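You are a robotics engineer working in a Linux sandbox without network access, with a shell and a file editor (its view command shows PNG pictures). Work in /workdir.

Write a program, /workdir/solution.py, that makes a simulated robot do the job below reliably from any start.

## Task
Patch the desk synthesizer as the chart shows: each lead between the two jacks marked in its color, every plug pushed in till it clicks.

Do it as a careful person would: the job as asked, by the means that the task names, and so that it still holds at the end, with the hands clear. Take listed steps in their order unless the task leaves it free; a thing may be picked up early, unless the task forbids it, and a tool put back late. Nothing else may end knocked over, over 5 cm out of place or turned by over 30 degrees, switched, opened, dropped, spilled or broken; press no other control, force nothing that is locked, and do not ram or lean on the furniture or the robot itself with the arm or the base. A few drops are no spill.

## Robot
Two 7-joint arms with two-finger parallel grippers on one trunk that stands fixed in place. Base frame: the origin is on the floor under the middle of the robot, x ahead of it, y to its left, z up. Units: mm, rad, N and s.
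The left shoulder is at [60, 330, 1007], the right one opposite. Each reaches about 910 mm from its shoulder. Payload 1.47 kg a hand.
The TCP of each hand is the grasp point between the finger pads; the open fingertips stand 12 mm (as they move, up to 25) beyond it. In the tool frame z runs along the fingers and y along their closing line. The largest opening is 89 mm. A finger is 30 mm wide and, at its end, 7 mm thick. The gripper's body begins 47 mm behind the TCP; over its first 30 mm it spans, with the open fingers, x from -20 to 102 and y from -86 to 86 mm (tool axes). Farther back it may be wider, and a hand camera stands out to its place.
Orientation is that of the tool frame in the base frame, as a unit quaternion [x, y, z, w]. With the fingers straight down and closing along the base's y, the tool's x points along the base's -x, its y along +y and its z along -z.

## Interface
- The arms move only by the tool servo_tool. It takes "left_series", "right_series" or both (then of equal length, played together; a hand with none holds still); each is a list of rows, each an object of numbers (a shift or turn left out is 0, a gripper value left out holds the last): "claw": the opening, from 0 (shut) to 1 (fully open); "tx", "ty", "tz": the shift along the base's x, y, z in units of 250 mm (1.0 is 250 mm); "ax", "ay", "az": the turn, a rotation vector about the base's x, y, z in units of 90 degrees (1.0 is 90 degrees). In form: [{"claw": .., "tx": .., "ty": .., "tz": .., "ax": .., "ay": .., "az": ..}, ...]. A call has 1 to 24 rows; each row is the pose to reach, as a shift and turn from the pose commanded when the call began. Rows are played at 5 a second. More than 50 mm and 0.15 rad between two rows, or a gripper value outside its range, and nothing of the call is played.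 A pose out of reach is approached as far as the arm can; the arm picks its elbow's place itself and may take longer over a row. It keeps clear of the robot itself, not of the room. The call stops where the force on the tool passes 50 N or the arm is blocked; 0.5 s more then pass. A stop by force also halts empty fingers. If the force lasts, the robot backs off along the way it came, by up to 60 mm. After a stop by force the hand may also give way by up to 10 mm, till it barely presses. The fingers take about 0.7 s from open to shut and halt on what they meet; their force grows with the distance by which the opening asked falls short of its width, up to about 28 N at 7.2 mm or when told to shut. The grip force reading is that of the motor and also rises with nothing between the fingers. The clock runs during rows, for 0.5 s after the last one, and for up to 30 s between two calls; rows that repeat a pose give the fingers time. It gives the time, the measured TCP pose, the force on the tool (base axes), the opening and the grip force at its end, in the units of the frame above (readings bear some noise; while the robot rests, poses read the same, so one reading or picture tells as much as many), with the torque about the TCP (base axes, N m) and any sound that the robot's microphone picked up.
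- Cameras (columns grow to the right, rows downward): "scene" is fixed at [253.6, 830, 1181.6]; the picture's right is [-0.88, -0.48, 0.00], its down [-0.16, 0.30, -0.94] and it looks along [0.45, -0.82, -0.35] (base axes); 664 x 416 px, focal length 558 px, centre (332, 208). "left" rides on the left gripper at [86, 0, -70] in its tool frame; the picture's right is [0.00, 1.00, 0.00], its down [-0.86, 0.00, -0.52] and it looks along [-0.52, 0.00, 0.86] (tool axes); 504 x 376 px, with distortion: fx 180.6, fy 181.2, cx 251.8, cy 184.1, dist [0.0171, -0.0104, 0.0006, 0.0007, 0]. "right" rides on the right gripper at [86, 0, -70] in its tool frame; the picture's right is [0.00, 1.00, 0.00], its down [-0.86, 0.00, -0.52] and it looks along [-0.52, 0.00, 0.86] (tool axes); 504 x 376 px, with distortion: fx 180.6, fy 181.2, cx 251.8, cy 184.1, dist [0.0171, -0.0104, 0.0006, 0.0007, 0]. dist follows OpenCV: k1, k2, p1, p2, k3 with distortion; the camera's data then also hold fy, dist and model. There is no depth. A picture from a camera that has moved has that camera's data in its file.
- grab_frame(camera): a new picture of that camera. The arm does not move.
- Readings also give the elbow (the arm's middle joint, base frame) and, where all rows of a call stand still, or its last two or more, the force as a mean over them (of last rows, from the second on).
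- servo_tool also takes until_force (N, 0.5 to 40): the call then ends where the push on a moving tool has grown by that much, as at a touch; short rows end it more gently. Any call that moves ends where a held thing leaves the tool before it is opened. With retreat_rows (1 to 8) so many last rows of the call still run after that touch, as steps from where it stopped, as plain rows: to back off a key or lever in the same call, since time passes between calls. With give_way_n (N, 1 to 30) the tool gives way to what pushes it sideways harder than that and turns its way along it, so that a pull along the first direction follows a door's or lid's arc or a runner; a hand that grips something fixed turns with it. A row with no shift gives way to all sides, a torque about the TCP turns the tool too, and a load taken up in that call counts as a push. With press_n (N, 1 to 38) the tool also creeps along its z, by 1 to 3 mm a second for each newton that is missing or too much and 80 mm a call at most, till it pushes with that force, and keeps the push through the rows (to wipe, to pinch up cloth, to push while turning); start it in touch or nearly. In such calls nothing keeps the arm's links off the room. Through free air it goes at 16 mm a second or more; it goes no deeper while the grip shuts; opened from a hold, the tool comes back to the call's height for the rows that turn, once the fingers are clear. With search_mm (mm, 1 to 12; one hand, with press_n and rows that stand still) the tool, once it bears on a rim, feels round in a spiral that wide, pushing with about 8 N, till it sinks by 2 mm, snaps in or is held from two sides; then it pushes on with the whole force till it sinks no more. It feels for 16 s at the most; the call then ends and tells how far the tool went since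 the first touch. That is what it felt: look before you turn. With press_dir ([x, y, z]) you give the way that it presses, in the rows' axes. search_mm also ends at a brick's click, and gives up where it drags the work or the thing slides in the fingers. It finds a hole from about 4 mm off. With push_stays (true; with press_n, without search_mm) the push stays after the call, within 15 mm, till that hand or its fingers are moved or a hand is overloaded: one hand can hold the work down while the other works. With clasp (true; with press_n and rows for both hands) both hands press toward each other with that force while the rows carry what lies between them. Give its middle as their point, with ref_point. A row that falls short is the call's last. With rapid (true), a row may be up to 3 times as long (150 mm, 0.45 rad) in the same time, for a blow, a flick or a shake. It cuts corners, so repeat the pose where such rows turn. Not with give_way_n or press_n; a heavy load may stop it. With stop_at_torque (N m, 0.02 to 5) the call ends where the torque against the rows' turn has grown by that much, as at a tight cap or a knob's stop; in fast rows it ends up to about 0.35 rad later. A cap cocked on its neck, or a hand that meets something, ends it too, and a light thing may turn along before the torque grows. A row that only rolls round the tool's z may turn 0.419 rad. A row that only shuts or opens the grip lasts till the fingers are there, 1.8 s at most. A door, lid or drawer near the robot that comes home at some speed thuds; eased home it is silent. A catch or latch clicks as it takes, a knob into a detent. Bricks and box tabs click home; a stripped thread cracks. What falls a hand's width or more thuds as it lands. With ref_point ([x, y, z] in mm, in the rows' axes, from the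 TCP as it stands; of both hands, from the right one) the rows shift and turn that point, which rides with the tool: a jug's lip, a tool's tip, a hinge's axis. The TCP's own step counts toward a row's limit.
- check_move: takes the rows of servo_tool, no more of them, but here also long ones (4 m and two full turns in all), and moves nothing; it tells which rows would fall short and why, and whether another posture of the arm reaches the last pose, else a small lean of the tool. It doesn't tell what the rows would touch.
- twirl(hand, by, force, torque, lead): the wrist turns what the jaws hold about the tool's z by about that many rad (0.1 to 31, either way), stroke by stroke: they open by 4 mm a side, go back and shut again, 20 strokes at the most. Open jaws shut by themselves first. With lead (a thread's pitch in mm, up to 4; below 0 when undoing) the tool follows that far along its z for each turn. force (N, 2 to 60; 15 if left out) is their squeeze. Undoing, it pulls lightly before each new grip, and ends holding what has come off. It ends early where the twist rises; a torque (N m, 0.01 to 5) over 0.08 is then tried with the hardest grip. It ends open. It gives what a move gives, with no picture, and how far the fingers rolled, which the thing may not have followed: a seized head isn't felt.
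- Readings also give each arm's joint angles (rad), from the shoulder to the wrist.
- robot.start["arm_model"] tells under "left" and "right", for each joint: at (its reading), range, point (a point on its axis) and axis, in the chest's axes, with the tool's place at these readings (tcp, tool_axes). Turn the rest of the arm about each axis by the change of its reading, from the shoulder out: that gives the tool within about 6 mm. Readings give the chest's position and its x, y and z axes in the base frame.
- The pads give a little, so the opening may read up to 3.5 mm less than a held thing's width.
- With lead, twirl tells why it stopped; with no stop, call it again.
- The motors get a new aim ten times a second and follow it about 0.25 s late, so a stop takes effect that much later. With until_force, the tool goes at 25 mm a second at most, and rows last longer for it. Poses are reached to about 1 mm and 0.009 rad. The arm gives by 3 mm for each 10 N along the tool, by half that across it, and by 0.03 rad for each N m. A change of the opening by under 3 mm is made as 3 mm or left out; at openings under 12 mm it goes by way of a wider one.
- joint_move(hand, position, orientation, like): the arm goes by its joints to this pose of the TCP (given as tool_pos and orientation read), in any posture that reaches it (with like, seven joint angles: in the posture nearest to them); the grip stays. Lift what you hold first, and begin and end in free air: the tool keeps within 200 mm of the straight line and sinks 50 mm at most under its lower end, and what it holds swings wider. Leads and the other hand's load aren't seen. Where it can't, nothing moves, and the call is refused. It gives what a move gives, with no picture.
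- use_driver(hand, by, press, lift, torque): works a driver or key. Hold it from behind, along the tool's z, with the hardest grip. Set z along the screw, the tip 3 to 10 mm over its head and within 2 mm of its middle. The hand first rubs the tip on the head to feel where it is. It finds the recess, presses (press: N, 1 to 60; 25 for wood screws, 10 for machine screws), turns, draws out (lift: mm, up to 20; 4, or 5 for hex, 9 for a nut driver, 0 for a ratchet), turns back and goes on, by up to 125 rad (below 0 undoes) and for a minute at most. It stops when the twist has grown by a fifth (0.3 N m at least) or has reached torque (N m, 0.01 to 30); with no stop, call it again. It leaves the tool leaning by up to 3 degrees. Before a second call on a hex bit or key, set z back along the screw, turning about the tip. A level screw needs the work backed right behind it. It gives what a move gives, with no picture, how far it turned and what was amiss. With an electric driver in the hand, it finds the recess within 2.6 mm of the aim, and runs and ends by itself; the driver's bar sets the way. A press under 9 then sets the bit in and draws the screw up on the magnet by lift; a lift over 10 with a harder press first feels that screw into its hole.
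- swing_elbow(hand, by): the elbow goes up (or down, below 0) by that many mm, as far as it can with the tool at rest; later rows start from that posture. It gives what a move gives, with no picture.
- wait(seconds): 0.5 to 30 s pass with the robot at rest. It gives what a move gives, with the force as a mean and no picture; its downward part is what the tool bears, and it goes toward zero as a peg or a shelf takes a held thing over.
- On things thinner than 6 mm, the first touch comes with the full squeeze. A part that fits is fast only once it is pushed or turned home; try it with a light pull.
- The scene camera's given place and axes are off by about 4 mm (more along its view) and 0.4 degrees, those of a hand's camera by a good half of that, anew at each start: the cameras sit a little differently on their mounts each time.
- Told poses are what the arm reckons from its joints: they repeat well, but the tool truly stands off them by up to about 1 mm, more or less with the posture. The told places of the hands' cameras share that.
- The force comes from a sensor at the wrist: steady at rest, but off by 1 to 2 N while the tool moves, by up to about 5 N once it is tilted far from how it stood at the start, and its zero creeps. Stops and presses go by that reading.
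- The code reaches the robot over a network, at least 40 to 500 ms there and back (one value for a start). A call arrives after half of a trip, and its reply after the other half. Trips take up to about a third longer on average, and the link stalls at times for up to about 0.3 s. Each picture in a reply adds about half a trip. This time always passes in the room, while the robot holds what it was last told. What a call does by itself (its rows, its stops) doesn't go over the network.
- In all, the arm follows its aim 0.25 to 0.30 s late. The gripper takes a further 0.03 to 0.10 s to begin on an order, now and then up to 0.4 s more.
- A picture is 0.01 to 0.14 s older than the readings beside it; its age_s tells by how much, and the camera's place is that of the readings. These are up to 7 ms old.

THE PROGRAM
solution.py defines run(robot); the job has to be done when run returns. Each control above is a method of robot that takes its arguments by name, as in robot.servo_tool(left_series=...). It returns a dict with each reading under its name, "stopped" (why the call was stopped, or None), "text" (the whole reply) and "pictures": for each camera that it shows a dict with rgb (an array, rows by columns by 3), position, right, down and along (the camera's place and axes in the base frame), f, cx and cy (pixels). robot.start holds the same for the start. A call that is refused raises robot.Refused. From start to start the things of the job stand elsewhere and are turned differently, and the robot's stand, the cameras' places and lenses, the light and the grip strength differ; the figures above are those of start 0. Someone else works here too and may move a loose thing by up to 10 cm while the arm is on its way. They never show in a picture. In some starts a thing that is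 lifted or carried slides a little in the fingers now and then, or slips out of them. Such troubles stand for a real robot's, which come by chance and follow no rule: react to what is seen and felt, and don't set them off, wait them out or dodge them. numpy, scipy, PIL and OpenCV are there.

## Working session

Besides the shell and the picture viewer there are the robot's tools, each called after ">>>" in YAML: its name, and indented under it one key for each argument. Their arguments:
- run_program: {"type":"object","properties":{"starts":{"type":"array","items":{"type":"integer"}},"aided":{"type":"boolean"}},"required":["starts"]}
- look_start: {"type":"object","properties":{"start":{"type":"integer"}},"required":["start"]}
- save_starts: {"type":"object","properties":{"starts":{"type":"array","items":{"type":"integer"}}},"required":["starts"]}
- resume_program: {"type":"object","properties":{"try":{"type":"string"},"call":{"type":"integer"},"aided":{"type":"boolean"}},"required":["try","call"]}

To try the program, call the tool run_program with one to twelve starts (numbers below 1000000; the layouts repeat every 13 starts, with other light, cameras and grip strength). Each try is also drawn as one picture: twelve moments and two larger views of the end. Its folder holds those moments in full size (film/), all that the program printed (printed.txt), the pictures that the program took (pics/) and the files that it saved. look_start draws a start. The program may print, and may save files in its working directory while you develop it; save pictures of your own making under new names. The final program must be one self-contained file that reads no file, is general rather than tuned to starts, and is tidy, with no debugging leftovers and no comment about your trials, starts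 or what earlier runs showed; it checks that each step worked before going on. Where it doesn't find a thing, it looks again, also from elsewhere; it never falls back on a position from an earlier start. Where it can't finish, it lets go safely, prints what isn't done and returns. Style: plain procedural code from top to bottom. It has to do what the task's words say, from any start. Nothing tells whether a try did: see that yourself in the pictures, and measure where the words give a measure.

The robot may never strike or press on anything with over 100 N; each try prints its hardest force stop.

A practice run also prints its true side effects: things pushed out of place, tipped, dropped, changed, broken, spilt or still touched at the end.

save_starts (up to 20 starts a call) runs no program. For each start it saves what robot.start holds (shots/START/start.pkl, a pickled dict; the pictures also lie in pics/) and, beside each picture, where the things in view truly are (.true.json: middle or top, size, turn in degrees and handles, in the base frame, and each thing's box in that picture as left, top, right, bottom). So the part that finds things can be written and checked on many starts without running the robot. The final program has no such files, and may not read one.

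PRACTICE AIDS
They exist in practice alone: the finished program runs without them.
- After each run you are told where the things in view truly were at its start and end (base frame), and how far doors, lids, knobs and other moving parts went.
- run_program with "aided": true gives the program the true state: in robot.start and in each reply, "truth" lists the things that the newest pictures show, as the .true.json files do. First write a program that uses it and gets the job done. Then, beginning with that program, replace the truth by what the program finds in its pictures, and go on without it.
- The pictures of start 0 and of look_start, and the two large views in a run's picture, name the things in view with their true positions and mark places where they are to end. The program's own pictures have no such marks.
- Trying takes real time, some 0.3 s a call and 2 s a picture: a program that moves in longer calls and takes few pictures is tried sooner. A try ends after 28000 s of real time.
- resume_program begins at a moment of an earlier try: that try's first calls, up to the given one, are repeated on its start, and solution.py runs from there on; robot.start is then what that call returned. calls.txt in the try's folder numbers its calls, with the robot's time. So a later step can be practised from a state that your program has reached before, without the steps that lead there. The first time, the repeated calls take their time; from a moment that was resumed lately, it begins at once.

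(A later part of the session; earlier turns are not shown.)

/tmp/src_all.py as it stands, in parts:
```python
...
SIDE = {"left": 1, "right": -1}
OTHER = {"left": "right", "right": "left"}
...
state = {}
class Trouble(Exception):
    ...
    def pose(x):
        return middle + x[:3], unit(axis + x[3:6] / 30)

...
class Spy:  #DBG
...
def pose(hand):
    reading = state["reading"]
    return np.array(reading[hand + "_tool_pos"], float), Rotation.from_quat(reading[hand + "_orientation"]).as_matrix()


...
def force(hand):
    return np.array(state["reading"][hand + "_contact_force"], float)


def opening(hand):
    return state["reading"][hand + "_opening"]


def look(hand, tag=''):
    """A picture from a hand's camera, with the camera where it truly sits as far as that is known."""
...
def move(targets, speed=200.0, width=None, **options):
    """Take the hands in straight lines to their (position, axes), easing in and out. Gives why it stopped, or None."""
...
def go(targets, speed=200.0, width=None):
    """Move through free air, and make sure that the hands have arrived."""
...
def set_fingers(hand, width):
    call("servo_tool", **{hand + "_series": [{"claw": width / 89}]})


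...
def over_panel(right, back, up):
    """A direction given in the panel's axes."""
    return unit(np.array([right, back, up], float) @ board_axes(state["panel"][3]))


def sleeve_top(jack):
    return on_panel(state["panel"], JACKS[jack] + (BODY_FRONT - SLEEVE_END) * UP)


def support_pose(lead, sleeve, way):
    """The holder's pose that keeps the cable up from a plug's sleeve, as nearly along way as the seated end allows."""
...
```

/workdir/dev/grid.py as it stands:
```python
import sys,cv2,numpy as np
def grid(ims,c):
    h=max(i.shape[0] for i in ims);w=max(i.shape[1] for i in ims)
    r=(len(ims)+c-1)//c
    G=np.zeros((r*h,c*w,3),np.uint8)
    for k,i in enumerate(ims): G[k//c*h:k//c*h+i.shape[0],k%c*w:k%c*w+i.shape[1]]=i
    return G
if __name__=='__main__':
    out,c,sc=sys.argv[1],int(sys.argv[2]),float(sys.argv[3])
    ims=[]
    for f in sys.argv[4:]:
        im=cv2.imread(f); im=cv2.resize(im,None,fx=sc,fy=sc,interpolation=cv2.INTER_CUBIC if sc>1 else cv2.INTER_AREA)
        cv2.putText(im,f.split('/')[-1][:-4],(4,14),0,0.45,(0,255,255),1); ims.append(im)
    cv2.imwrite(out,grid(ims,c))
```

```bash
cd /workdir && tail -32 runs/033_start15/log.txt | cut -c1-250; ls runs/033_start15 | grep -v pkl; ls runs/033_start15/*.pkl | tail -12; tail -40 runs/033_start15/calls.txt | cut -c1-200; cat dev/pick.py
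```

```text
1007.9 look 172 right close_orange
1010.9 look 173 right close_orange
1012.9 look 174 right close_orange
1012.9 hanging orange [634.87, -150.95, 897.72] [0.29, -0.13, -0.95] 0.02
1012.9 legs [180.19, 94.24]
1017.7 caught 12.3 [-11.68, -0.14, 13.89] [-0.95, 0.0, 0.31] from pinch [30.76, -43.2, -111.98] [0.29, -0.13, -0.95]
1021.5 look 175 right above_orange
1021.5 hole [-0.49, 0.09, 0.0] 1
1023.5 look 176 right hover_orange
1029.0    ! servo_tool stopped in row 6 (right hand): the force on the tool changed by as much as was asked; the  None
1029.0 down [0.68, -0.89, 10.87] [1.6, -1.4, 0.3]
1030.0 push [0.48, -0.79, 10.87] [0.3, -2.6, 5.1]
1031.1 push [0.58, -1.19, 7.17] [-1.0, -2.8, 6.9]
1032.2 push [0.68, -0.99, 6.47] [-2.5, -2.4, 11.2]
1033.3 push [0.38, -0.99, 5.67] [-2.8, -2.4, 15.7]
1034.3 push [0.38, -1.19, 5.17] [-2.1, -1.7, 19.0]
1035.4    ! servo_tool None snap
1035.4 push [0.68, -0.69, 0.77] [-0.6, -2.1, 17.7]
1048.0 short [(array([-1.34817259, -2.54451277, 11.6       ]), array([-0.01395773, -0.00158552, -0.00152553]))] [[-1.908, -0.585, 2.573, 1.733, 0.288, -0.054, -1.063]]
1053.9 short [(array([  2.2,   2.9, -15.7]), array([ 0.00170114,  0.01745568, -0.01204673]))] [[-1.262, -0.298, 1.183, 2.201, 0.618, 0.48, -0.463]]
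1055.0 look 177 right end_orange
1057.0 posture right [-1.223, 0.475, 0.806, 2.592, -1.129, -0.998, 0.04] [152.0, -474.0, 1251.1]
1060.2 posture left [0.003, 0.389, -0.442, 2.539, -1.038, -1.405, 0.298] [214.9, 352.1, 1260.0]
1061.2 posture right [-1.222, 0.476, 0.805, 2.592, -1.126, -1.004, 0.028] [152.8, -474.0, 1251.1]
1065.9 look 178 left front
1067.7 look 179 left front
1069.5 look 180 left front
1072.5 posture left [-0.059, 0.379, -0.382, 2.539, -1.049, -1.386, 0.29] [212.2, 359.1, 1260.9]
1075.5 look 181 right front
1077.3 look 182 right front
1079.1 look 183 right front
1081.1 posture right [-1.251, 0.492, 0.834, 2.595, -1.124, -0.986, 0.017] [150.0, -479.1, 1249.0]
calls.txt
film
film.png
log.txt
pics
printed.txt
solution.py
runs/033_start15/172_r_close_orange.pkl
runs/033_start15/173_r_close_orange.pkl
runs/033_start15/174_r_close_orange.pkl
runs/033_start15/175_r_above_orange.pkl
runs/033_start15/176_r_hover_orange.pkl
runs/033_start15/177_r_end_orange.pkl
runs/033_start15/178_l_front.pkl
runs/033_start15/179_l_front.pkl
runs/033_start15/180_l_front.pkl
runs/033_start15/181_r_front.pkl
runs/033_start15/182_r_front.pkl
runs/033_start15/183_r_front.pkl
726 1024.8 s servo_tool
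727 1025.9 s servo_tool
728 1027.0 s wait
729 1029.0 s servo_tool
730 1030.0 s servo_tool
731 1031.1 s servo_tool
732 1032.2 s servo_tool
733 1033.3 s servo_tool
734 1034.3 s servo_tool
735 1035.4 s servo_tool
736 1036.2 s servo_tool
737 1037.1 s servo_tool
738 1037.9 s servo_tool
739 1039.0 s servo_tool
740 1040.6 s servo_tool
741 1042.3 s servo_tool
742 1044.5 s servo_tool
743 1045.6 s servo_tool
744 1048.0 s servo_tool
745 1049.1 s servo_tool
746 1053.9 s servo_tool
747 1055.0 s servo_tool
748 1055.1 s grab_frame
749 1057.0 s servo_tool
750 1060.2 s joint_move
751 1061.2 s servo_tool
752 1065.9 s servo_tool
753 1066.0 s grab_frame
754 1067.7 s servo_tool
755 1067.8 s grab_frame
756 1069.5 s servo_tool
757 1069.6 s grab_frame
758 1072.5 s servo_tool
759 1075.5 s servo_tool
760 1075.6 s grab_frame
761 1077.3 s servo_tool
762 1077.4 s grab_frame
763 1079.1 s servo_tool
764 1079.2 s grab_frame
765 1081.1 s servo_tool
# usage: pick.py cols scale run:start:n[,n..] ...   -> v/a.png
import sys,glob,pickle,cv2
sys.path.insert(0,'/workdir/dev')
from grid import grid
c=int(sys.argv[1]); sc=float(sys.argv[2]); ims=[]
for a in sys.argv[3:]:
    r,s,ns=a.split(':'); d=f'/workdir/runs/{int(r):03d}_start{s}'
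    for t in ns.split(','):
        if t.isdigit(): fs=glob.glob(f'{d}/{int(t):03d}_*.pkl')
        elif '-' in t: x,y=map(int,t.split('-')); fs=[f for n in range(x,y+1) for f in glob.glob(f'{d}/{n:03d}_*.pkl')]
        else: fs=sorted(glob.glob(f'{d}/*{t}*.pkl'))
        for f in fs:
            im=pickle.load(open(f,'rb'))['rgb'][:345,:,::-1].copy(); im=cv2.resize(im,None,fx=sc,fy=sc,interpolation=cv2.INTER_CUBIC if sc>1 else cv2.INTER_AREA)
            cv2.putText(im,s+':'+f.split('/')[-1][:-4],(4,14),0,0.5,(0,255,255),1); ims.append(im)
cv2.imwrite('/workdir/v/a.png',grid(ims,c))
```

```bash
cd /workdir && python3 dev/pick.py 3 1 33:15:176-183
```

```text
(no output)
```

View /workdir/v/a.png

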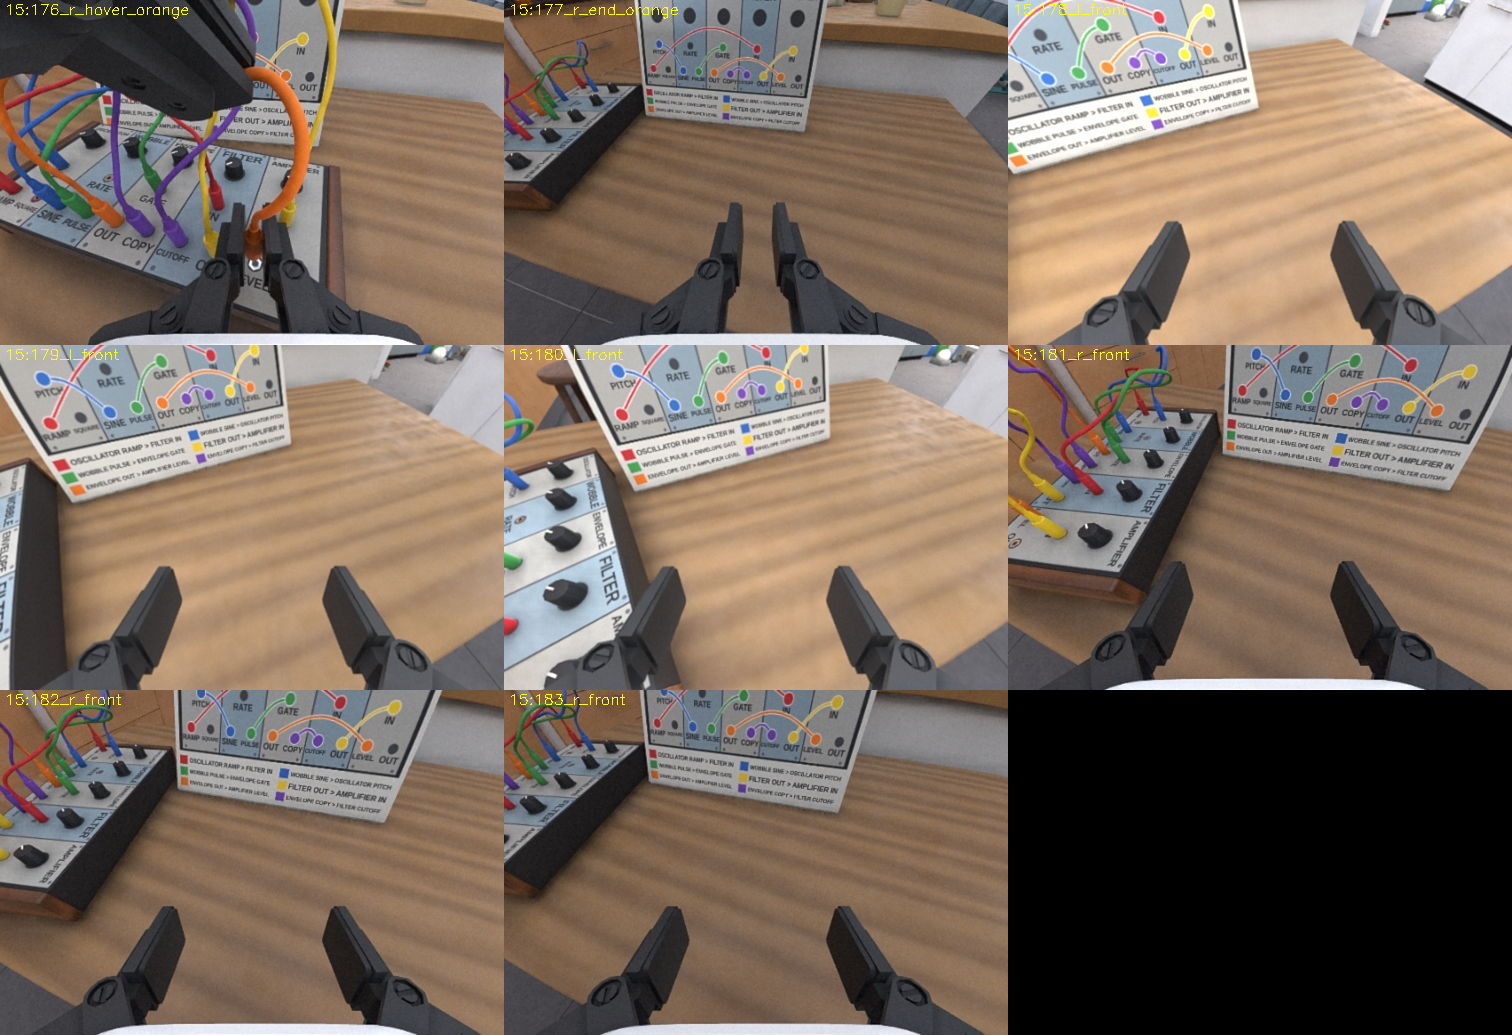

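```bash
cd /workdir && for s in 18 21 16; do echo == $s; grep -E "TROUBLE|short|pop|thud|put down|found panel|^ *[0-9.]+ design|lifted|legs|opening|snap" runs/033_start$s/log.txt | cut -c1-230; done | head -170
```

```text
== 18
  18.0 design [735.0, -100.0, 796.7, -0.14] 1.95
  28.8 found panel 68
  61.9 design [1010.0, -54.0, 892.08, 0.07] 1.97
  89.9 lifted 3.3 [-0.6, -0.3, -0.5] [-0.264, -0.112, 0.38, 1.59, 0.332, 1.044, -1.466]
 108.8 legs [201.49]
 136.5    ! servo_tool None snap
 158.8 legs [201.49, 76.79]
 180.2    ! servo_tool None snap
 229.6 lifted 2.7 [0.2, 0.2, 0.0] [-0.546, -0.031, 0.086, 1.518, 0.674, 1.236, -2.107]
 253.0 legs [200.73]
 276.6    ! servo_tool None snap
 297.5 legs [200.73, 89.29]
 322.1    ! servo_tool None snap
 369.5 TROUBLE red the fingers missed the cable 15.9 30.0
 403.8 lifted 2.7 [-0.4, -0.7, -0.8] [-0.012, -0.08, 0.0, 1.525, 0.332, 1.166, -1.559]
 403.8 TROUBLE red it has to be laid out and taken again 2.7 30.0
 410.6 put down 401.84
 436.8 design [745.0, -100.0, 796.7, -0.14] 1.93
 445.8 found panel 47
 473.4 lifted 2.7 [-0.1, -0.4, -0.9] [-2.131, 0.243, 2.018, 1.578, 0.253, 1.101, -1.752]
 493.9 legs [165.49]
 493.9 TROUBLE red it has to be laid out and taken again 2.7 69.6
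 500.9 put down 491.76
 520.6    ! servo_tool None thud
 532.5 design [745.0, -100.0, 796.7, -0.14] 1.92
 541.9 found panel 47
 578.6 TROUBLE red the lead is not to be seen on the table 88.5 88.8
 593.8 TROUBLE red the robot refused joint_move: it found no way there; nothing moved 88.5 88.8
 629.1 TROUBLE red the lead is not to be seen on the table 88.5 88.8
 665.3 TROUBLE red the lead is not to be seen on the table 88.5 88.8
 701.4 TROUBLE red the lead is not to be seen on the table 88.5 88.8
 734.1 TROUBLE red the robot refused joint_move: it found no way there; nothing moved 88.5 88.8
 769.2 TROUBLE red the lead is not to be seen on the table 88.5 88.8
 805.4 TROUBLE red the lead is not to be seen on the table 88.5 88.8
 841.6 TROUBLE red the lead is not to be seen on the table 88.5 88.8
 873.5 lifted 2.7 [0.1, 0.0, -0.3] [-0.585, 0.007, -0.028, 1.546, 0.892, 1.239, -2.407]
 896.1 legs [218.04]
 929.8    ! servo_tool None snap
 951.5 legs [218.04, 76.53]
 976.3    ! servo_tool None snap
1024.4 lifted 3.3 [-0.1, 0.3, -0.3] [-0.773, -0.082, 0.41, 1.55, 0.62, 1.21, -1.983]
1045.6 legs [178.62]
1067.2    ! servo_tool None snap
1085.1 legs [178.62, 116.66]
1090.1 short [(array([ 10.62605408,  -3.20742233, -10.23100841]), array([0.00208697, 0.00227832, 0.00166203]))] [[0.925, 1.201, -0.459, 1.728, 0.113, -1.431, 0.281]]
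1092.6 short [(array([  8.02605408,  -1.30742233, -10.63100841]), array([0.00063479, 0.00270421, 0.00286512]))] [[0.92, 1.203, -0.454, 1.716, 0.11, -1.422, 0.278]]
1092.6 TROUBLE purple a hand could not get to its place 30.0 2.7
1104.2 design [735.0, -95.0, 796.7, -0.14] 1.81
1114.8 found panel 47
1131.4 legs [178.62, 117.28]
1136.2 short [(array([ 13.04662897,  -6.8999002 , -12.65600191]), array([0.00445577, 0.00278237, 0.00225309]))] [[0.716, 1.127, -0.175, 1.749, -0.028, -1.452, 0.054]]
1191.9    ! servo_tool None snap
1238.4 TROUBLE orange the fingers missed the cable 15.9 30.0
1281.5 lifted 2.7 [-0.5, -0.8, -1.1] [-0.005, -0.08, -0.017, 1.524, 0.339, 1.168, -1.569]
1303.2 legs [186.39]
1326.9    ! servo_tool None snap
1348.9 legs [186.39, 66.71]
1373.8    ! servo_tool None snap
1387.7    ! servo_tool None pop, thud
== 21
  16.9 design [665.0, -105.0, 796.7, -0.14] 1.91
  27.1 found panel 65
  58.0 design [1017.0, -96.0, 892.65, -0.07] 1.92
  94.7 lifted 3.6 [-0.3, 0.0, -0.1] [-0.3, -0.103, 0.12, 1.571, 0.471, 1.159, -1.772]
  94.7 TROUBLE green it has to be laid out and taken again 3.6 88.7
  99.5 put down 448.67
 124.6 design [665.0, -100.0, 796.7, -0.14] 1.76
 132.4 found panel 67
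 158.9 TROUBLE green the fingers missed the cable 16.0 88.7
 186.9 TROUBLE green the fingers missed the cable 16.0 88.7
 212.5 TROUBLE green the fingers missed the cable 16.0 88.7
 242.8 lifted 2.7 [-0.2, -0.2, -0.5] [-0.237, 0.017, -0.356, 1.51, 0.829, 1.253, -2.323]
 263.2 legs [218.48]
 283.7    ! servo_tool None snap
 303.0 legs [218.48, 75.04]
 323.9    ! servo_tool None snap
 371.1 lifted 2.7 [-0.3, -0.1, 0.1] [-0.757, -0.026, 0.202, 1.559, 0.819, 1.218, -2.297]
 371.1 TROUBLE blue the robot refused joint_move: it found no way there; nothing moved 29.9 2.7
 377.0 put down -491.26
 401.5 design [670.0, -100.0, 796.7, -0.14] 1.87
 411.4 found panel 60
 437.8 lifted 3.2 [-0.5, -0.2, 0.2] [-2.489, 0.028, 1.946, 1.545, 0.784, 1.213, -2.293]
 459.9 legs [213.79]
 480.1    ! servo_tool None snap
 499.7 legs [213.79, 57.03]
 540.8    ! servo_tool None snap
 554.2 short [(array([-1.99454575,  1.48031089,  9.7       ]), array([0.00420069, 0.00336295, 0.00282712]))] [[-2.161, -0.468, 2.515, 1.588, 0.478, 0.672, -1.29]]
 559.5    ! servo_tool None pop, pop
 559.5 short [(array([ -0.1,   0. , -10.6]), array([-0.00311117,  0.00290063,  0.0032144 ]))] [[-2.15, 0.178, 2.129, 2.215, -0.281, 0.419, 0.164]]
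 592.0 lifted 2.7 [-0.3, 0.1, -0.1] [-0.042, -0.101, 0.218, 1.595, 0.278, 1.011, -1.403]
 612.0 legs [148.9]
 612.0 TROUBLE red it has to be laid out and taken again 2.7 70.0
 618.5 put down 448.69
 649.0 design [655.0, -245.0, 796.7, -0.07] 1.46
 657.5 found panel 61
 682.9 lifted 3.2 [-0.2, 0.0, -0.2] [-2.557, 0.126, 2.246, 1.583, 0.513, 1.129, -1.991]
 702.7 legs [161.83]
 702.7 TROUBLE red it has to be laid out and taken again 3.2 69.5
 709.1 put down 55.42
 734.0 design [655.0, -245.0, 796.7, -0.07] 1.46
 743.7 found panel 60
 770.3 lifted 3.2 [-0.3, 0.0, -0.4] [-1.21, -0.408, 1.34, 1.567, 0.723, 0.942, -1.503]
 787.0 legs [162.37]
 787.0 TROUBLE red it has to be laid out and taken again 3.2 70.0
 793.6 put down 225.54
 821.2 design [655.0, -240.0, 796.7, -0.07] 1.49
 830.3 found panel 60
 851.5 TROUBLE red the fingers missed the cable 16.8 88.4
 877.4 lifted 3.2 [-0.4, 0.1, -0.5] [-2.388, 0.113, 2.454, 1.539, 0.22, 1.131, -1.487]
 895.3 legs [169.61]
 919.8    ! servo_tool None snap
 938.8 legs [169.61, 107.36]
 961.9    ! servo_tool None snap
 974.4 short [(array([ 0.80604904, -0.85281725, 20.7       ]), array([-0.02669071, -0.01011978, -0.00299453]))] [[-1.815, -0.639, 2.484, 1.744, 0.164, -0.105, -0.906]]
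 976.1 short [(array([ -0.49395096, -14.25281725,  30.        ]), array([-0.04669144, -0.02838739, -0.01680556]))] [[-1.819, -0.627, 2.48, 1.773, 0.154, -0.098, -0.904]]
 976.1 TROUBLE red a hand could not get to its place 33.2 20.4
 986.9 short [(array([-1.4,  9. ,  3.9]), array([-0.00793927,  0.01113084, -0.02137661]))] [[0.009, -0.059, 0.18, 2.194, -0.209, 0.4, 0.34]]
 991.0 short [(array([  3.1, -11.6,  -3.9]), array([ 0.01366738, -0.01165998,  0.02319077]))] [[-0.066, -0.066, -0.003, 2.262, 0.037, 0.347, -0.08]]
1008.6 TROUBLE yellow the fingers missed the cable 32.0 16.8
1052.0 lifted 2.7 [0.1, -0.1, 0.3] [-1.197, 0.288, 0.372, 1.408, 1.225, 1.333, -2.974]
1056.6    ! servo_tool None thud, thud
1079.0 legs [197.88]
1090.3 short [(array([  1.51179538,   1.79041375, -14.72971268]), array([0.03040193, 0.02318686, 0.00463712])), (array([ 0.13304139, -0.72641995, -0.07220682]), array([0.00043021, 0.00654789, 0.00764637]))] [[-1.655, -1.299, 2.227
1091.3 short [(array([  0.51179538,   1.89041375, -10.02971268]), array([0.01454777, 0.00742721, 0.00468978])), (array([ 0.03304139, -0.82641995, -0.17220682]), array([ 0.00123421,  0.00583072, -0.00119252]))] [[-1.667, -1.292, 2.
1091.3 TROUBLE yellow a hand could not get to its place 12.4 2.7
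1095.0 short [(array([-1.58430141,  0.24862438, 22.3       ]), array([-0.04766727, -0.01854616, -0.00392961]))] [[-1.452, -1.075, 2.253, 1.581, 0.403, -0.291, 0.471]]
1101.1 short [(array([ -2. ,   0.2, -10.7]), array([0.01790277, 0.00750371, 0.00087296]))] [[-2.642, -0.585, 2.166, 2.489, -0.942, -1.641, 0.517]]
== 16
  17.7 design [675.0, 55.0, 796.7, -0.07] 1.82
  26.5 found panel 56
  56.5 design [919.0, 84.0, 892.62, -0.14] 1.98
  90.3 lifted 3.3 [-0.4, -0.7, -0.4] [-0.71, -0.016, 0.183, 1.525, 0.756, 1.236, -2.217]
 111.3 legs [213.28]
 133.3    ! servo_tool None snap
 153.1 legs [213.28, 77.46]
 189.4    ! servo_tool None snap
 237.4 lifted 2.3 [-0.5, 0.1, -0.6] [-0.175, -0.093, 0.213, 1.548, 0.326, 1.127, -1.511]
 260.1 legs [226.44]
 284.4    ! servo_tool None snap
 306.3 legs [226.44, 75.24]
 327.8    ! servo_tool None snap
 374.4 lifted 3.3 [-0.5, -1.2, 0.2] [-0.358, -0.086, 0.044, 1.569, 0.571, 1.18, -1.944]
 396.8 legs [195.09]
 436.9    ! servo_tool None snap
 459.9 legs [195.09, 80.95]
 484.1    ! servo_tool None snap
 534.6 lifted 3.3 [-0.7, 0.1, -0.7] [-0.386, -0.056, 0.016, 1.529, 0.595, 1.218, -1.984]
 558.1 legs [194.37]
 583.2    ! servo_tool None snap
 604.0 legs [194.37, 92.94]
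 624.8    ! servo_tool None snap
 669.0 lifted 3.3 [-1.0, 0.0, -0.2] [-0.576, -0.115, 0.394, 1.571, 0.503, 1.166, -1.772]
 690.3 legs [202.24]
 714.1    ! servo_tool None snap
 734.0 legs [202.24, 87.68]
 753.9    ! servo_tool None snap
 802.5 lifted 3.3 [-0.3, -1.0, 0.1] [-0.222, -0.073, -0.037, 1.532, 0.499, 1.204, -1.841]
 802.5 TROUBLE orange the robot refused joint_move: it found no way there; nothing moved 3.3 30.0
 809.1 put down 353.66
 833.6 design [680.0, 55.0, 796.7, -0.07] 1.57
 843.8 found panel 39
 872.1 lifted 3.3 [-0.1, -1.1, 0.2] [-2.377, 0.171, 2.199, 1.595, 0.37, 1.105, 1.318]
 892.4 legs [175.52]
 916.5    ! servo_tool None snap
 938.4 legs [175.52, 99.9]
 974.9    ! servo_tool None snap
 988.9 short [(array([ 3.38222032,  1.93906068, 13.3       ]), array([-0.02102647, -0.01469071,  0.00616766]))] [[-2.093, -0.443, 2.505, 1.623, 0.407, 0.677, 1.937]]
 995.1 short [(array([ -0.7,  -1.9, -11.3]), array([ 0.01837681, -0.01798572,  0.00159845]))] [[-2.318, 0.131, 2.286, 2.196, -0.122, 0.445, 0.042]]
```

```bash
cd /workdir && cat dev/resume.py; cat dev/lib.py | head -60; cat dev/build.sh; ls dev
```

```text
# usage: resume.py runprefix pklnumber experiment.py  -> writes solution.py, prints the call to resume from
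import sys,glob,pickle,numpy as np,re
d=sorted(glob.glob('/workdir/runs/'+sys.argv[1]+'*'))[-1]; n=int(sys.argv[2])
v=pickle.load(open(glob.glob(f'{d}/{n:03d}_*.pkl')[0],'rb')); st=v['st']
if 'mounts' not in st: st['mounts']={'left':np.r_[0.38,-1.55,2.52,np.radians([-0.12,-0.24,0.34])],'right':np.r_[-0.83,1.4,4.24,np.radians([-0.01,0.07,0.1])]}
calls=[l.split()[0] for l in open(d+'/calls.txt') if 'grab_frame' in l]
src=''.join(open(f).read() for f in sorted(glob.glob('/workdir/src/p*.py')))
st['n']=n
open('/workdir/solution.py','w').write(src+'\nSAVED=pickle.loads(%r)\n'%pickle.dumps(st)+open(sys.argv[3]).read())
print(d.split('/')[-1],calls[n-1])
import glob,pickle,sys,os
import numpy as np,cv2
sys.path.insert(0,'/workdir/dev')
from grid import grid as mosaic
src=''.join(open(f).read() for f in sorted(glob.glob('/workdir/src/p*.py')))
exec(compile(src,'/tmp/src_all.py','exec')); open('/tmp/src_all.py','w').write(src)
np.set_printoptions(precision=2,suppress=True,linewidth=220)
def LOG(*a): print(*[np.round(x,2).tolist() if isinstance(x,(np.ndarray,float)) else x for x in a])
def sv(st,name):
    p=pickle.load(open(f'/workdir/sv/{st}/{name}.pkl','rb'))['pic']
    return dict(p,axes=np.array([p['right'],p['down'],p['along']],float),position=np.array(p['position'],float),hand=name[:-1])
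def ld(f): return pickle.load(open(f,'rb'))
def draw_plug(im,v,m,a,col=(255,255,255),sc=1):
    n=unit(np.cross(a,m-v['position']))
    P=np.array([m+s*a+t*n for s,t in((-15.5,-6),(10.5,-6),(10.5,0),(25.5,0),(10.5,0),(10.5,6),(-15.5,6))])
    cv2.polylines(im,[(((project(v,P)+0.5)*sc-0.5)*16).astype(np.int32)],True,col,1,cv2.LINE_AA,4)
cd /workdir; cat src/p*.py > solution.py; python -c "import ast;ast.parse(open('solution.py').read())"
base.py
build.sh
cam.py
grid.py
ins.py
k1.py
kin.py
lib.py
m1.py
mis.py
moved.py
pick.py
pk.py
resume.py
show.py
t1.py
t10.py
t2.py
t3.py
t4.py
t5.py
t6.py
t7.py
t8.py
t9.py
t_ba.py
t_c1.py
t_c2.py
t_ch0.py
t_syn.py
truth.py
x1.py
x2.py
```

```bash
cd /workdir && ls runs/033_start18/*.pkl | tail -42 | xargs -n1 basename | tr '\n' ' '; echo; ls runs/033_start21/*blue*.pkl | xargs -n1 basename | tr '\n' ' '; grep -v " look " runs/033_start18/log.txt | grep -v " push " | tail -42 | cut -c1-200
```

```text
223_l_far_purple.pkl 224_l_close_purple.pkl 225_l_close_purple.pkl 226_l_close_purple.pkl 227_l_above_purple.pkl 228_l_hover_purple.pkl 229_l_end_purple.pkl 230_l_table.pkl 231_l_near_orange.pkl 232_l_near_orange.pkl 233_l_near_orange.pkl 234_l_trouble.pkl 235_r_trouble.pkl 236_l_table.pkl 237_l_table.pkl 238_l_table.pkl 239_l_table.pkl 240_l_near_orange.pkl 241_l_near_orange.pkl 242_l_near_orange.pkl 243_l_up_orange.pkl 244_r_far_orange.pkl 245_r_far_orange.pkl 246_r_close_orange.pkl 247_r_close_orange.pkl 248_r_close_orange.pkl 249_r_above_orange.pkl 250_r_hover_orange.pkl 251_r_far_orange.pkl 252_r_far_orange.pkl 253_r_close_orange.pkl 254_r_close_orange.pkl 255_r_close_orange.pkl 256_r_above_orange.pkl 257_r_hover_orange.pkl 258_r_end_orange.pkl 259_l_front.pkl 260_l_front.pkl 261_l_front.pkl 262_r_front.pkl 263_r_front.pkl 264_r_front.pkl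 
072_r_near_blue.pkl 073_r_near_blue.pkl 074_r_near_blue.pkl 075_r_up_blue.pkl 083_r_near_blue.pkl 084_r_near_blue.pkl 085_r_near_blue.pkl 086_r_up_blue.pkl 087_l_far_blue.pkl 088_l_far_blue.pkl 089_l_close_blue.pkl 090_l_close_blue.pkl 091_l_close_blue.pkl 092_l_above_blue.pkl 093_l_hover_blue.pkl 094_l_far_blue.pkl 095_l_far_blue.pkl 096_l_close_blue.pkl 097_l_close_blue.pkl 098_l_close_blue.pkl 099_l_above_blue.pkl 100_l_hover_blue.pkl 101_l_end_blue.pkl 1242.3 posture left [0.133, 0.03, -0.162, 2.332, 0.105, 0.176, -0.127] [121.0, 329.9, 1297.9]
1243.8 lying orange [([698.0, 294.0, 745.9], 0.98), ([682.0, 328.0, 745.9], 0.98)]
1243.8 hold left orange 0.06 147.58 195.01 4.0 1 False [558.0, 254.0, 741.94] [0.91, 0.42, 0.0]
1246.5 posture left [-0.052, 0.091, -0.185, 2.222, 0.597, 0.274, -0.763] [137.0, 344.0, 1293.8]
1247.4 lying orange [([682.0, 328.0, 745.9], 1.0), ([698.0, 294.0, 745.9], 1.0)]
1247.4 hold left orange -0.41 131.44 206.99 4.0 1 False [568.0, 276.0, 741.94] [0.87, 0.5, 0.0]
1251.1 posture left [0.15, -0.051, 0.063, 2.161, -0.278, 0.45, 0.424] [95.9, 321.0, 1302.0]
1252.0 lying orange [([686.0, 332.0, 745.9], 0.91), ([696.0, 294.0, 745.9], 0.9)]
1252.0 hold left orange -0.48 104.5 183.38 4.0 1 False [598.0, 266.0, 741.94] [0.94, 0.34, 0.0]
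1255.3 posture left [0.066, -0.047, -0.157, 2.26, 0.148, 0.321, -0.215] [98.0, 336.0, 1302.1]
1256.2 lying orange [([684.0, 330.0, 745.9], 0.96), ([698.0, 294.0, 745.9], 0.96)]
1256.2 hold left orange -0.01 140.02 193.3 4.0 1 False [566.0, 258.0, 741.94] [0.91, 0.42, 0.0]
1264.0 near0 339 0.69
1264.0 near [12.71, 11.82, 30.0] [0.87, 0.5, 0.0] 0.694842
1268.9 touch [-0.13, 0.17, -4.33] [0.0, -0.5, -0.5]
1270.0 picked 2.7
1271.8 raised 2.7 [-0.1, -0.3, -1.3]
1281.5 lifted 2.7 [-0.5, -0.8, -1.1] [-0.005, -0.08, -0.017, 1.524, 0.339, 1.168, -1.569]
1284.6 posture right [0.005, 0.389, -0.445, 2.532, -1.045, -1.403, 0.305] [215.0, -351.9, 1260.0]
1295.8 hanging orange [641.88, 64.2, 1027.3] [0.05, -0.02, -1.0] 0.02 [641.3, 63.53, 1028.42] [0.06, 0.02, -1.0] 0.01
1303.2 hanging orange [642.03, 63.86, 1026.41] [0.05, -0.01, -1.0] 0.01 [641.96, 63.82, 1026.61] [0.03, -0.03, -1.0] 0.02
1303.2 legs [186.39]
1308.3 caught 12.3 [-10.63, -0.22, 14.6] [-0.95, -0.0, 0.31] from pinch [-8.21, 33.25, -213.65] [0.05, -0.01, -1.0]
1312.8 hole [-0.01, -0.15, 0.0] 4
1320.2 down [0.65, -0.11, 10.42] [-0.3, -1.3, 5.4]
1326.9    ! servo_tool None snap
1341.7 hanging orange [661.28, -136.05, 937.2] [0.14, -0.18, -0.97] 0.04 [674.54, -58.07, 921.59] [0.27, -0.34, -0.9] 0.15
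1348.9 hanging orange [659.49, -137.35, 938.65] [0.11, -0.2, -0.97] 0.04 [659.49, -137.3, 938.7] [0.09, -0.23, -0.97] 0.07
1348.9 legs [186.39, 66.71]
1354.5 caught 12.3 [-11.47, 0.19, 13.42] [-0.96, 0.0, 0.26] from pinch [7.03, -54.26, -76.75] [0.11, -0.2, -0.97]
1358.3 hole [0.14, -0.32, -0.0] 1
1365.8    ! servo_tool stopped in row 5 (right hand): the force on the tool changed by as much as was asked; the  None
1365.8 down [0.17, -0.06, 14.26] [0.3, -0.3, 0.0]
1369.3    ! servo_tool stopped in row 10 (right hand): it sank and bears again, or is held from two sides; the co None
1369.3 search [-0.53, -0.36, 6.86] [-0.7, -0.5, 0.9]
1373.8    ! servo_tool None snap
1387.7    ! servo_tool None pop, thud
1394.6 posture right [-0.124, 0.37, -0.312, 2.541, -1.051, -1.365, 0.278] [209.0, -365.2, 1262.0]
1397.5 posture left [0.005, 0.393, -0.449, 2.532, -1.044, -1.408, 0.307] [216.1, 352.1, 1259.9]
1398.7 posture right [-0.124, 0.374, -0.312, 2.543, -1.047, -1.37, 0.265] [209.8, -364.9, 1262.0]
1410.2 posture left [-0.086, 0.375, -0.349, 2.545, -1.044, -1.381, 0.274] [211.1, 360.9, 1261.9]
1419.8 posture right [-0.157, 0.365, -0.278, 2.548, -1.051, -1.358, 0.257] [208.2, -368.1, 1263.1]
```

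```bash
cd /workdir && python3 dev/pick.py 4 0.9 33:18:243,249,251,252,256,257,258,259 33:21:86,92,94,95,99,100,101
```

```text
(no output)
```

View /workdir/v/a.png

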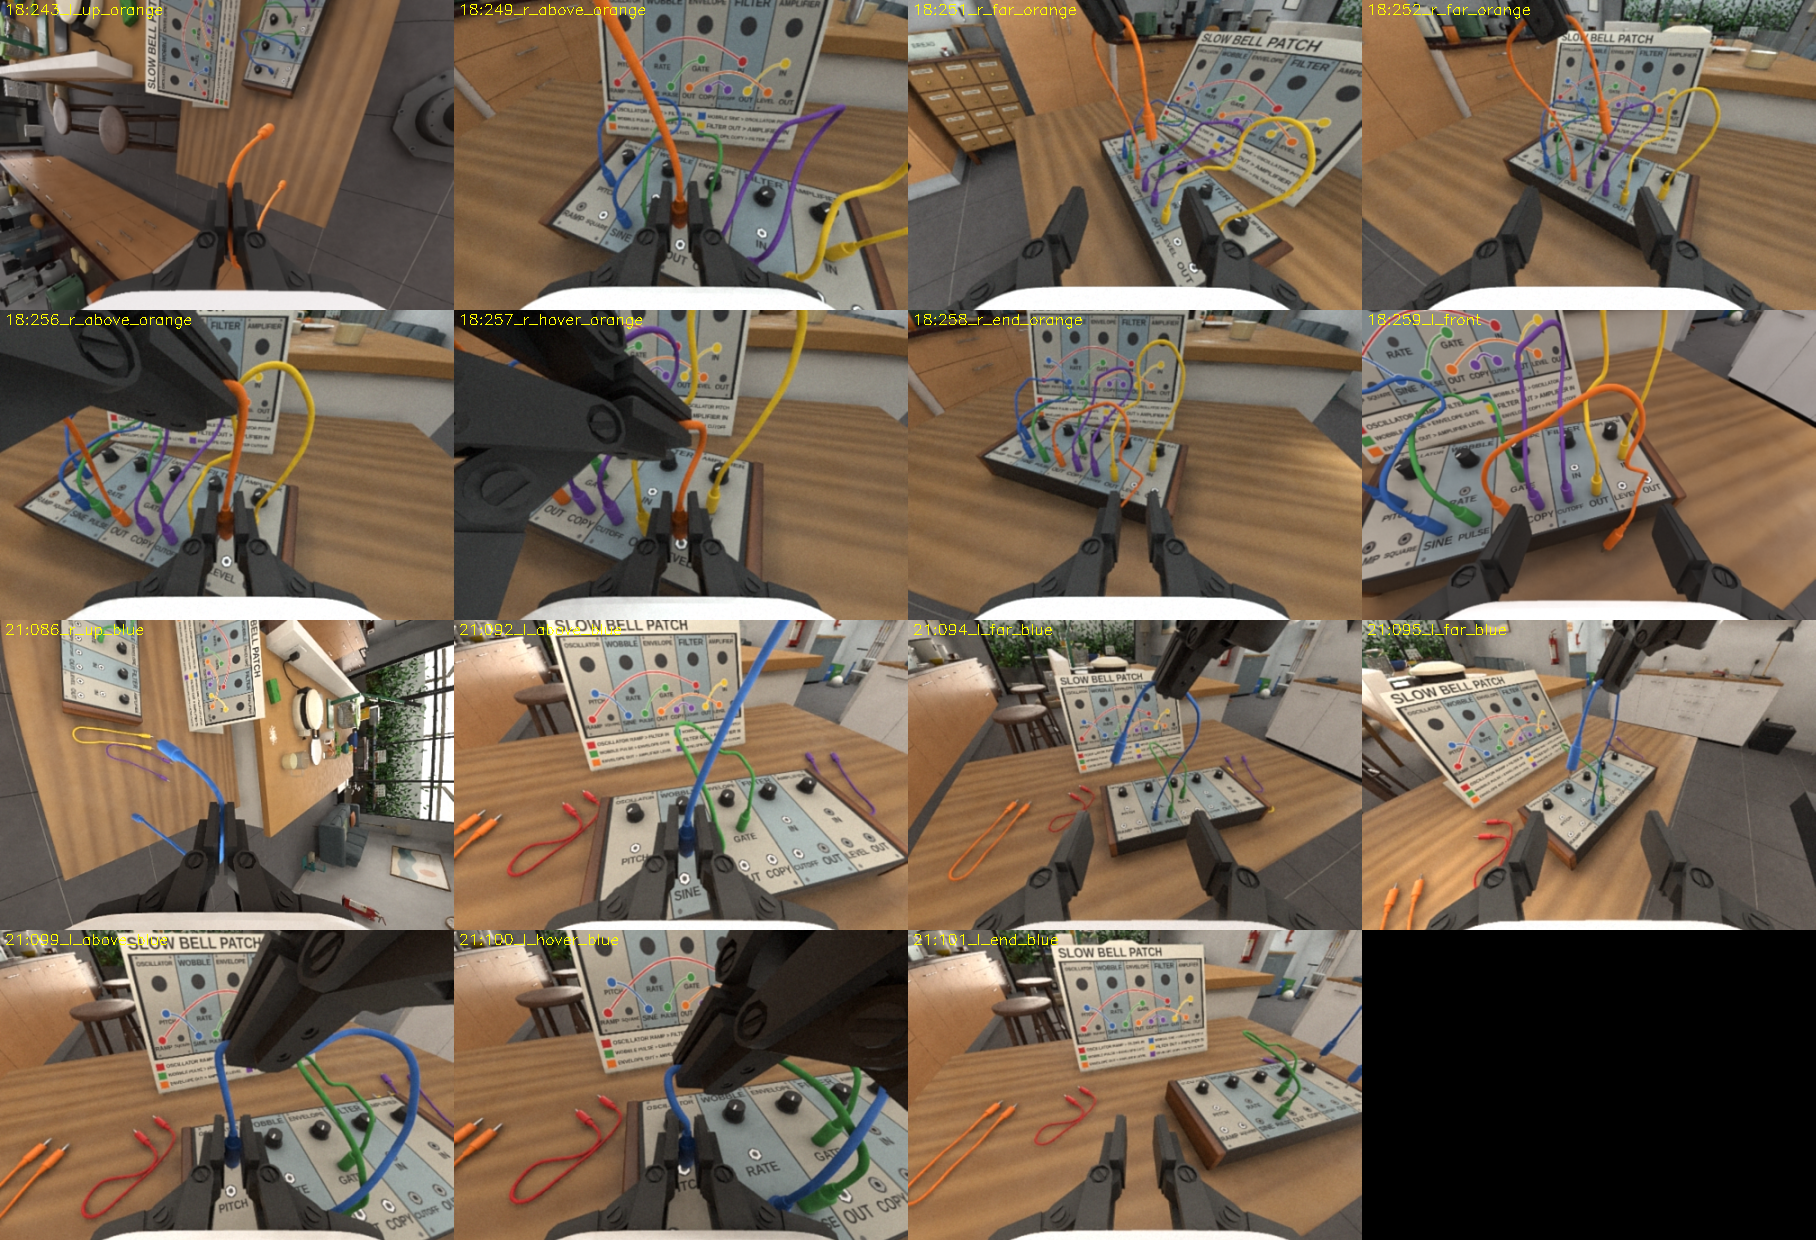

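```bash
cd /workdir && awk '$2>536 && $2<565' runs/033_start21/calls.txt; grep -v " look " runs/033_start21/log.txt | awk '$1>411 && $1<562' | cut -c1-200; cat dev/kin.py | head -50
```

```text
382 536.7 s servo_tool
383 537.7 s servo_tool
384 538.7 s servo_tool
385 539.8 s servo_tool
386 540.8 s servo_tool
387 541.6 s servo_tool
388 542.4 s servo_tool
389 543.2 s servo_tool
390 544.2 s servo_tool
391 545.2 s servo_tool
392 546.8 s servo_tool
393 548.5 s servo_tool
394 550.1 s servo_tool
395 551.8 s servo_tool
396 554.2 s servo_tool
397 555.2 s servo_tool
398 559.5 s servo_tool
399 560.5 s servo_tool
400 560.5 s grab_frame
401 563.2 s servo_tool
 411.4 posture left [0.007, 0.4, -0.452, 2.525, -1.049, -1.417, 0.309] [217.1, 351.9, 1259.0]
 411.4 panel [672.09, -101.27, 796.7] -8.09 [-0.0, 0.01, 0.04] [-0.0, -0.0, 0.0] [0.0, 0.0, 0.0] [0.0, 0.0, 0.0] [19] 0.08
 411.4 panel [672.11, -100.99, 796.71] -8.06 [0.0, 0.02, 0.11] [-0.0, -0.0, 0.0] [0.0, 0.0, 0.0] [0.0, 0.0, 0.0] [21] 0.1
 411.4 panel [672.39, -101.29, 796.69] -8.02 [-0.0, -0.03, -0.19] [-0.01, -0.01, 0.01] [0.0, 0.0, 0.0] [0.0, 0.0, 0.0] [20] 0.12
 411.4 panel [672.19, -101.31, 796.7] -8.1 [-0.01, -0.01, -0.03] [-0.02, -0.04, -0.02] [0.0, 0.0, 0.0] [0.0, 0.0, 0.0] [19, 21, 20] 0.14
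 411.4 found panel 60
 411.4 lying blue []
 411.4 lying blue [([842.0, -512.0, 746.0], 0.96), ([808.0, -554.0, 746.0], 0.94)]
 411.4 hold right blue 0.84 132.34 181.71 12.0 1 False [702.0, -480.0, 742.0] [0.64, -0.77, 0.0]
 414.3 posture right [-2.594, -0.033, 2.569, 2.334, 0.175, 0.171, -0.185] [121.3, -326.0, 1298.0]
 415.5 lying blue [([730.0, -462.0, 746.0], 0.99), ([638.0, -404.0, 746.0], 0.99)]
 415.5 hold right blue 0.52 117.19 212.79 4.0 1 False [622.0, -500.0, 742.0] [0.91, 0.42, 0.0]
 423.9 near0 76 0.94
 423.9 near [5.69, 3.94, 3.0] [0.94, 0.34, 0.0] 0.9389099
 428.2    ! servo_tool stopped in row 2 (right hand): the force on the tool changed by as much as was asked; the  None
 428.2 touch [-0.12, 0.45, 0.11] [-0.3, 0.0, 0.4]
 429.3 picked 3.2
 430.9 raised 3.2 [-0.2, -0.2, -0.4]
 437.8 lifted 3.2 [-0.5, -0.2, 0.2] [-2.489, 0.028, 1.946, 1.545, 0.784, 1.213, -2.293]
 438.9 posture left [0.007, 0.4, -0.45, 2.525, -1.047, -1.415, 0.307] [218.2, 352.0, 1259.0]
 452.3 hanging blue [646.11, -65.1, 999.21] [-0.07, 0.05, -1.0] 0.03 [646.01, -64.91, 999.28] [-0.07, 0.08, -0.99] 0.03
 459.9 hanging blue [646.01, -64.78, 998.51] [-0.07, 0.07, -1.0] 0.02 [645.98, -64.7, 998.63] [-0.07, 0.08, -0.99] 0.02
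 459.9 legs [213.79]
 464.5 caught 12.8 [-12.54, -0.23, 12.34] [-0.97, 0.0, 0.22] from pinch [-3.82, -34.86, -241.07] [-0.07, 0.07, -1.0]
 468.2 hole [-0.37, 0.24, -0.0] 8
 475.0 down [0.41, -0.69, 9.23] [1.6, -0.6, 2.8]
 476.0 push [0.61, -0.69, 5.63] [1.0, -0.5, 4.1]
 477.1 push [0.51, -0.69, 5.23] [-2.3, 1.3, 7.7]
 478.1 push [0.41, -0.59, 4.23] [-2.2, 1.1, 11.3]
 479.1 push [0.11, -0.59, 3.33] [-3.6, 1.9, 14.7]
 480.1    ! servo_tool None snap
 480.1 push [0.31, -0.39, -1.07] [-1.2, 0.9, 13.3]
 493.1 hanging blue [612.91, 66.37, 981.71] [0.1, 0.35, -0.93] 0.03 [612.87, 66.63, 981.2] [0.12, 0.34, -0.93] 0.01
 499.7 hanging blue [612.58, 66.43, 981.19] [0.1, 0.34, -0.93] 0.05
 499.7 legs [213.79, 57.03]
 504.9 caught 12.4 [-12.95, -0.22, 12.87] [-0.98, 0.0, 0.21] from pinch [10.35, 56.74, -62.33] [0.1, 0.34, -0.93]
 508.8 hole [-0.43, 0.2, 0.0] 5
 515.7 down [1.64, -0.85, 9.75] [1.6, -1.0, 3.5]
 516.7 push [1.84, -0.85, 8.75] [-0.9, 0.4, 7.2]
 517.7 push [1.54, -1.05, 6.85] [-2.0, 0.8, 8.9]
 518.8 push [1.14, -0.85, 5.65] [-1.2, 0.4, 10.8]
 519.8 push [1.64, -0.65, 5.05] [-2.1, 1.0, 14.6]
 520.8 push [1.64, -0.75, 4.55] [-3.7, 1.4, 18.7]
 521.9 push [1.64, -0.65, 3.95] [-3.2, 1.1, 21.8]
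 522.9 push [1.94, -0.95, 2.25] [-2.7, 0.8, 24.4]
 523.9 push [2.14, -0.75, 1.75] [-2.2, 0.3, 26.9]
 531.5 shoulder 6.8
 532.5 push [1.14, -0.05, 28.35] [-1.5, 1.2, 4.4]
 533.6 push [1.44, -0.05, 28.25] [-3.5, 2.1, 8.9]
 534.6 push [1.94, -0.15, 28.25] [-2.8, 1.5, 13.2]
 535.6 push [1.84, -0.15, 28.15] [-2.5, 2.4, 16.4]
 536.7 push [1.94, -0.15, 28.15] [-2.9, 1.5, 20.6]
 537.7 push [2.04, -0.15, 28.15] [-2.2, 1.2, 23.8]
 538.7 push [2.64, -0.45, 27.25] [-2.6, 2.3, 27.6]
 539.8 push [2.64, -0.45, 25.75] [-1.4, 0.6, 29.1]
 540.8    ! servo_tool None snap
 540.8 push [2.34, -0.55, 21.25] [-0.6, 1.0, 28.1]
 554.2 short [(array([-1.99454575,  1.48031089,  9.7       ]), array([0.00420069, 0.00336295, 0.00282712]))] [[-2.161, -0.468, 2.515, 1.588, 0.478, 0.672, -1.29]]
 559.5    ! servo_tool None pop, pop
 559.5 short [(array([ -0.1,   0. , -10.6]), array([-0.00311117,  0.00290063,  0.0032144 ]))] [[-2.15, 0.178, 2.129, 2.215, -0.281, 0.419, 0.164]]
import numpy as np, pickle
from scipy.spatial.transform import Rotation as Rot
from scipy.optimize import least_squares
M=pickle.load(open('/workdir/shots/0/start.pkl','rb'))['arm_model']
CH=np.array([0,0,1007.])
def fk(h,q,pts=False):
    m=M[h]; R=np.eye(3); t=np.zeros(3); P=[]
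    for a,p,d in zip(m['axis'],m['point'],np.asarray(q)-m['at']):
        P.append(R@p+t+CH)
        r=Rot.from_rotvec(np.array(a)/np.linalg.norm(a)*d).as_matrix(); t=t+R@(p-r@p); R=R@r
    out=(R@m['tcp']+t+CH,R@np.array(m['tool_axes']).T)
    return out+(np.array(P),) if pts else out
def ik(h,p,R,q0,w=2.0):
    lo,hi=np.array(M[h]['range']).T; q0=np.clip(q0,lo+0.03,hi-0.03)
    def f(q):
        a,b=fk(h,q); return np.r_[a-p,300*Rot.from_matrix(b@R.T).as_rotvec(),w*(q-q0)]
    s=least_squares(f,q0,bounds=(lo+0.02,hi-0.02)); return s.x,np.linalg.norm(s.fun[:6])
```

```bash
cd /workdir && cat > dev/x3.py <<'E'

def run(robot):
    state.update(SAVED, robot=Spy(robot), reading=robot.start, tables={})
    lead=state['lead']; lead['seated']=[4,0]
    hand=lead['holder']; other=OTHER[hand]
    def shot(t):
        look(hand,t); look(other,t); print(t,pose(hand)[0].round(),force(hand).round(1),opening(hand))
    shot('a')
    go({hand: support_pose(lead, sleeve_top(lead["seated"][-1]), over_panel(-0.3 * SIDE[hand], 1, 0.45))}, speed=100)
    shot('b')
    set_fingers(hand,30); shot('c')
    position, axes = pose(hand); print(axes.round(2))
    clear = np.append(position[:2] - 100 * axes[:2, 2], max(position[2] + 40, 1020))
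    for s in (0.25,0.5,1):
        move({hand:(position+s*(clear-position),axes)},speed=150); shot('d')
E
python3 dev/resume.py 033_start21 100 dev/x3.py
```

```text
033_start21 357
```

>>> resume_program:
  try: "033_start21"
  call: 393

```text
start 21: the program ran to its end; ended at 555 s after 17 calls; force stops 0; side effects: none; picture: runs/034_start21/film.png
truly, at the start (base frame, mm): red patch lead middle [768.0, 152.0, 743.0]; red plug middle [827.0, 146.0, 746.0], turned -56.0 degrees; red plug middle [849.0, 112.0, 746.0], turned -56.0 degrees; blue patch lead middle [737.0, -472.0, 744.0]; blue plug middle [840.0, -512.0, 746.0], turned -123.0 degrees; blue plug middle [804.0, -553.0, 746.0], turned -125.0 degrees; green patch lead middle [630.0, 118.0, 743.0]; green plug middle [721.0, 174.0, 746.0], turned -69.0 degrees; green plug middle [735.0, 137.0, 746.0], turned -69.0 degrees; yellow patch lead middle [644.0, -336.0, 743.0]; yellow plug middle [751.0, -330.0, 746.0], turned -97.0 degrees; yellow plug middle [746.0, -369.0, 746.0], turned -97.0 degrees; orange patch lead middle [756.0, 347.0, 743.0]; orange plug middle [855.0, 306.0, 746.0], turned -124.0 degrees; orange plug middle [833.0, 272.0, 746.0], turned -124.0 degrees; purple patch lead middle [706.0, -440.0, 743.0]
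truly, at the end (base frame, mm): red patch lead middle [768.0, 152.0, 743.0]; red plug middle [827.0, 146.0, 746.0], turned -56.0 degrees; red plug middle [849.0, 112.0, 746.0], turned -56.0 degrees; blue patch lead middle [608.0, -499.0, 743.0]; blue plug middle [708.0, -434.0, 749.0], turned 142.0 degrees; blue plug middle [651.0, -421.0, 746.0], turned 124.0 degrees; green patch lead middle [686.0, -63.0, 886.0]; green plug middle [627.0, -44.0, 808.0], turned -123.0 degrees; green plug middle [664.0, -100.0, 808.0], turned -129.0 degrees; yellow patch lead middle [646.0, -334.0, 743.0]; yellow plug middle [751.0, -330.0, 746.0], turned -97.0 degrees; yellow plug middle [749.0, -364.0, 746.0], turned -100.0 degrees; orange patch lead middle [756.0, 347.0, 743.0]; orange plug middle [855.0, 306.0, 746.0], turned -124.0 degrees; orange plug middle [833.0, 272.0, 746.0], turned -124.0 degrees; purple patch lead middle [709.0, -400.0, 743.0]
a [681.  17. 910.] [-0.1 -0.3  0.3] 0.0
b [722.  12. 877.] [ 0.  -0.1  0.4] 0.0
c [721.  12. 876.] [-0.1 -0.1  0.1] 29.9
[[ 0.03  0.9   0.43]
 [ 0.95 -0.15  0.25]
 [ 0.3   0.41 -0.87]]
d [710.   6. 911.] [-0.5 -0.2  0.5] 29.9
d [700.  -1. 948.] [-0.2 -0.1  0.2] 29.9
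d [ 678.  -14. 1021.] [-0.1 -0.1  0.1] 29.9
```

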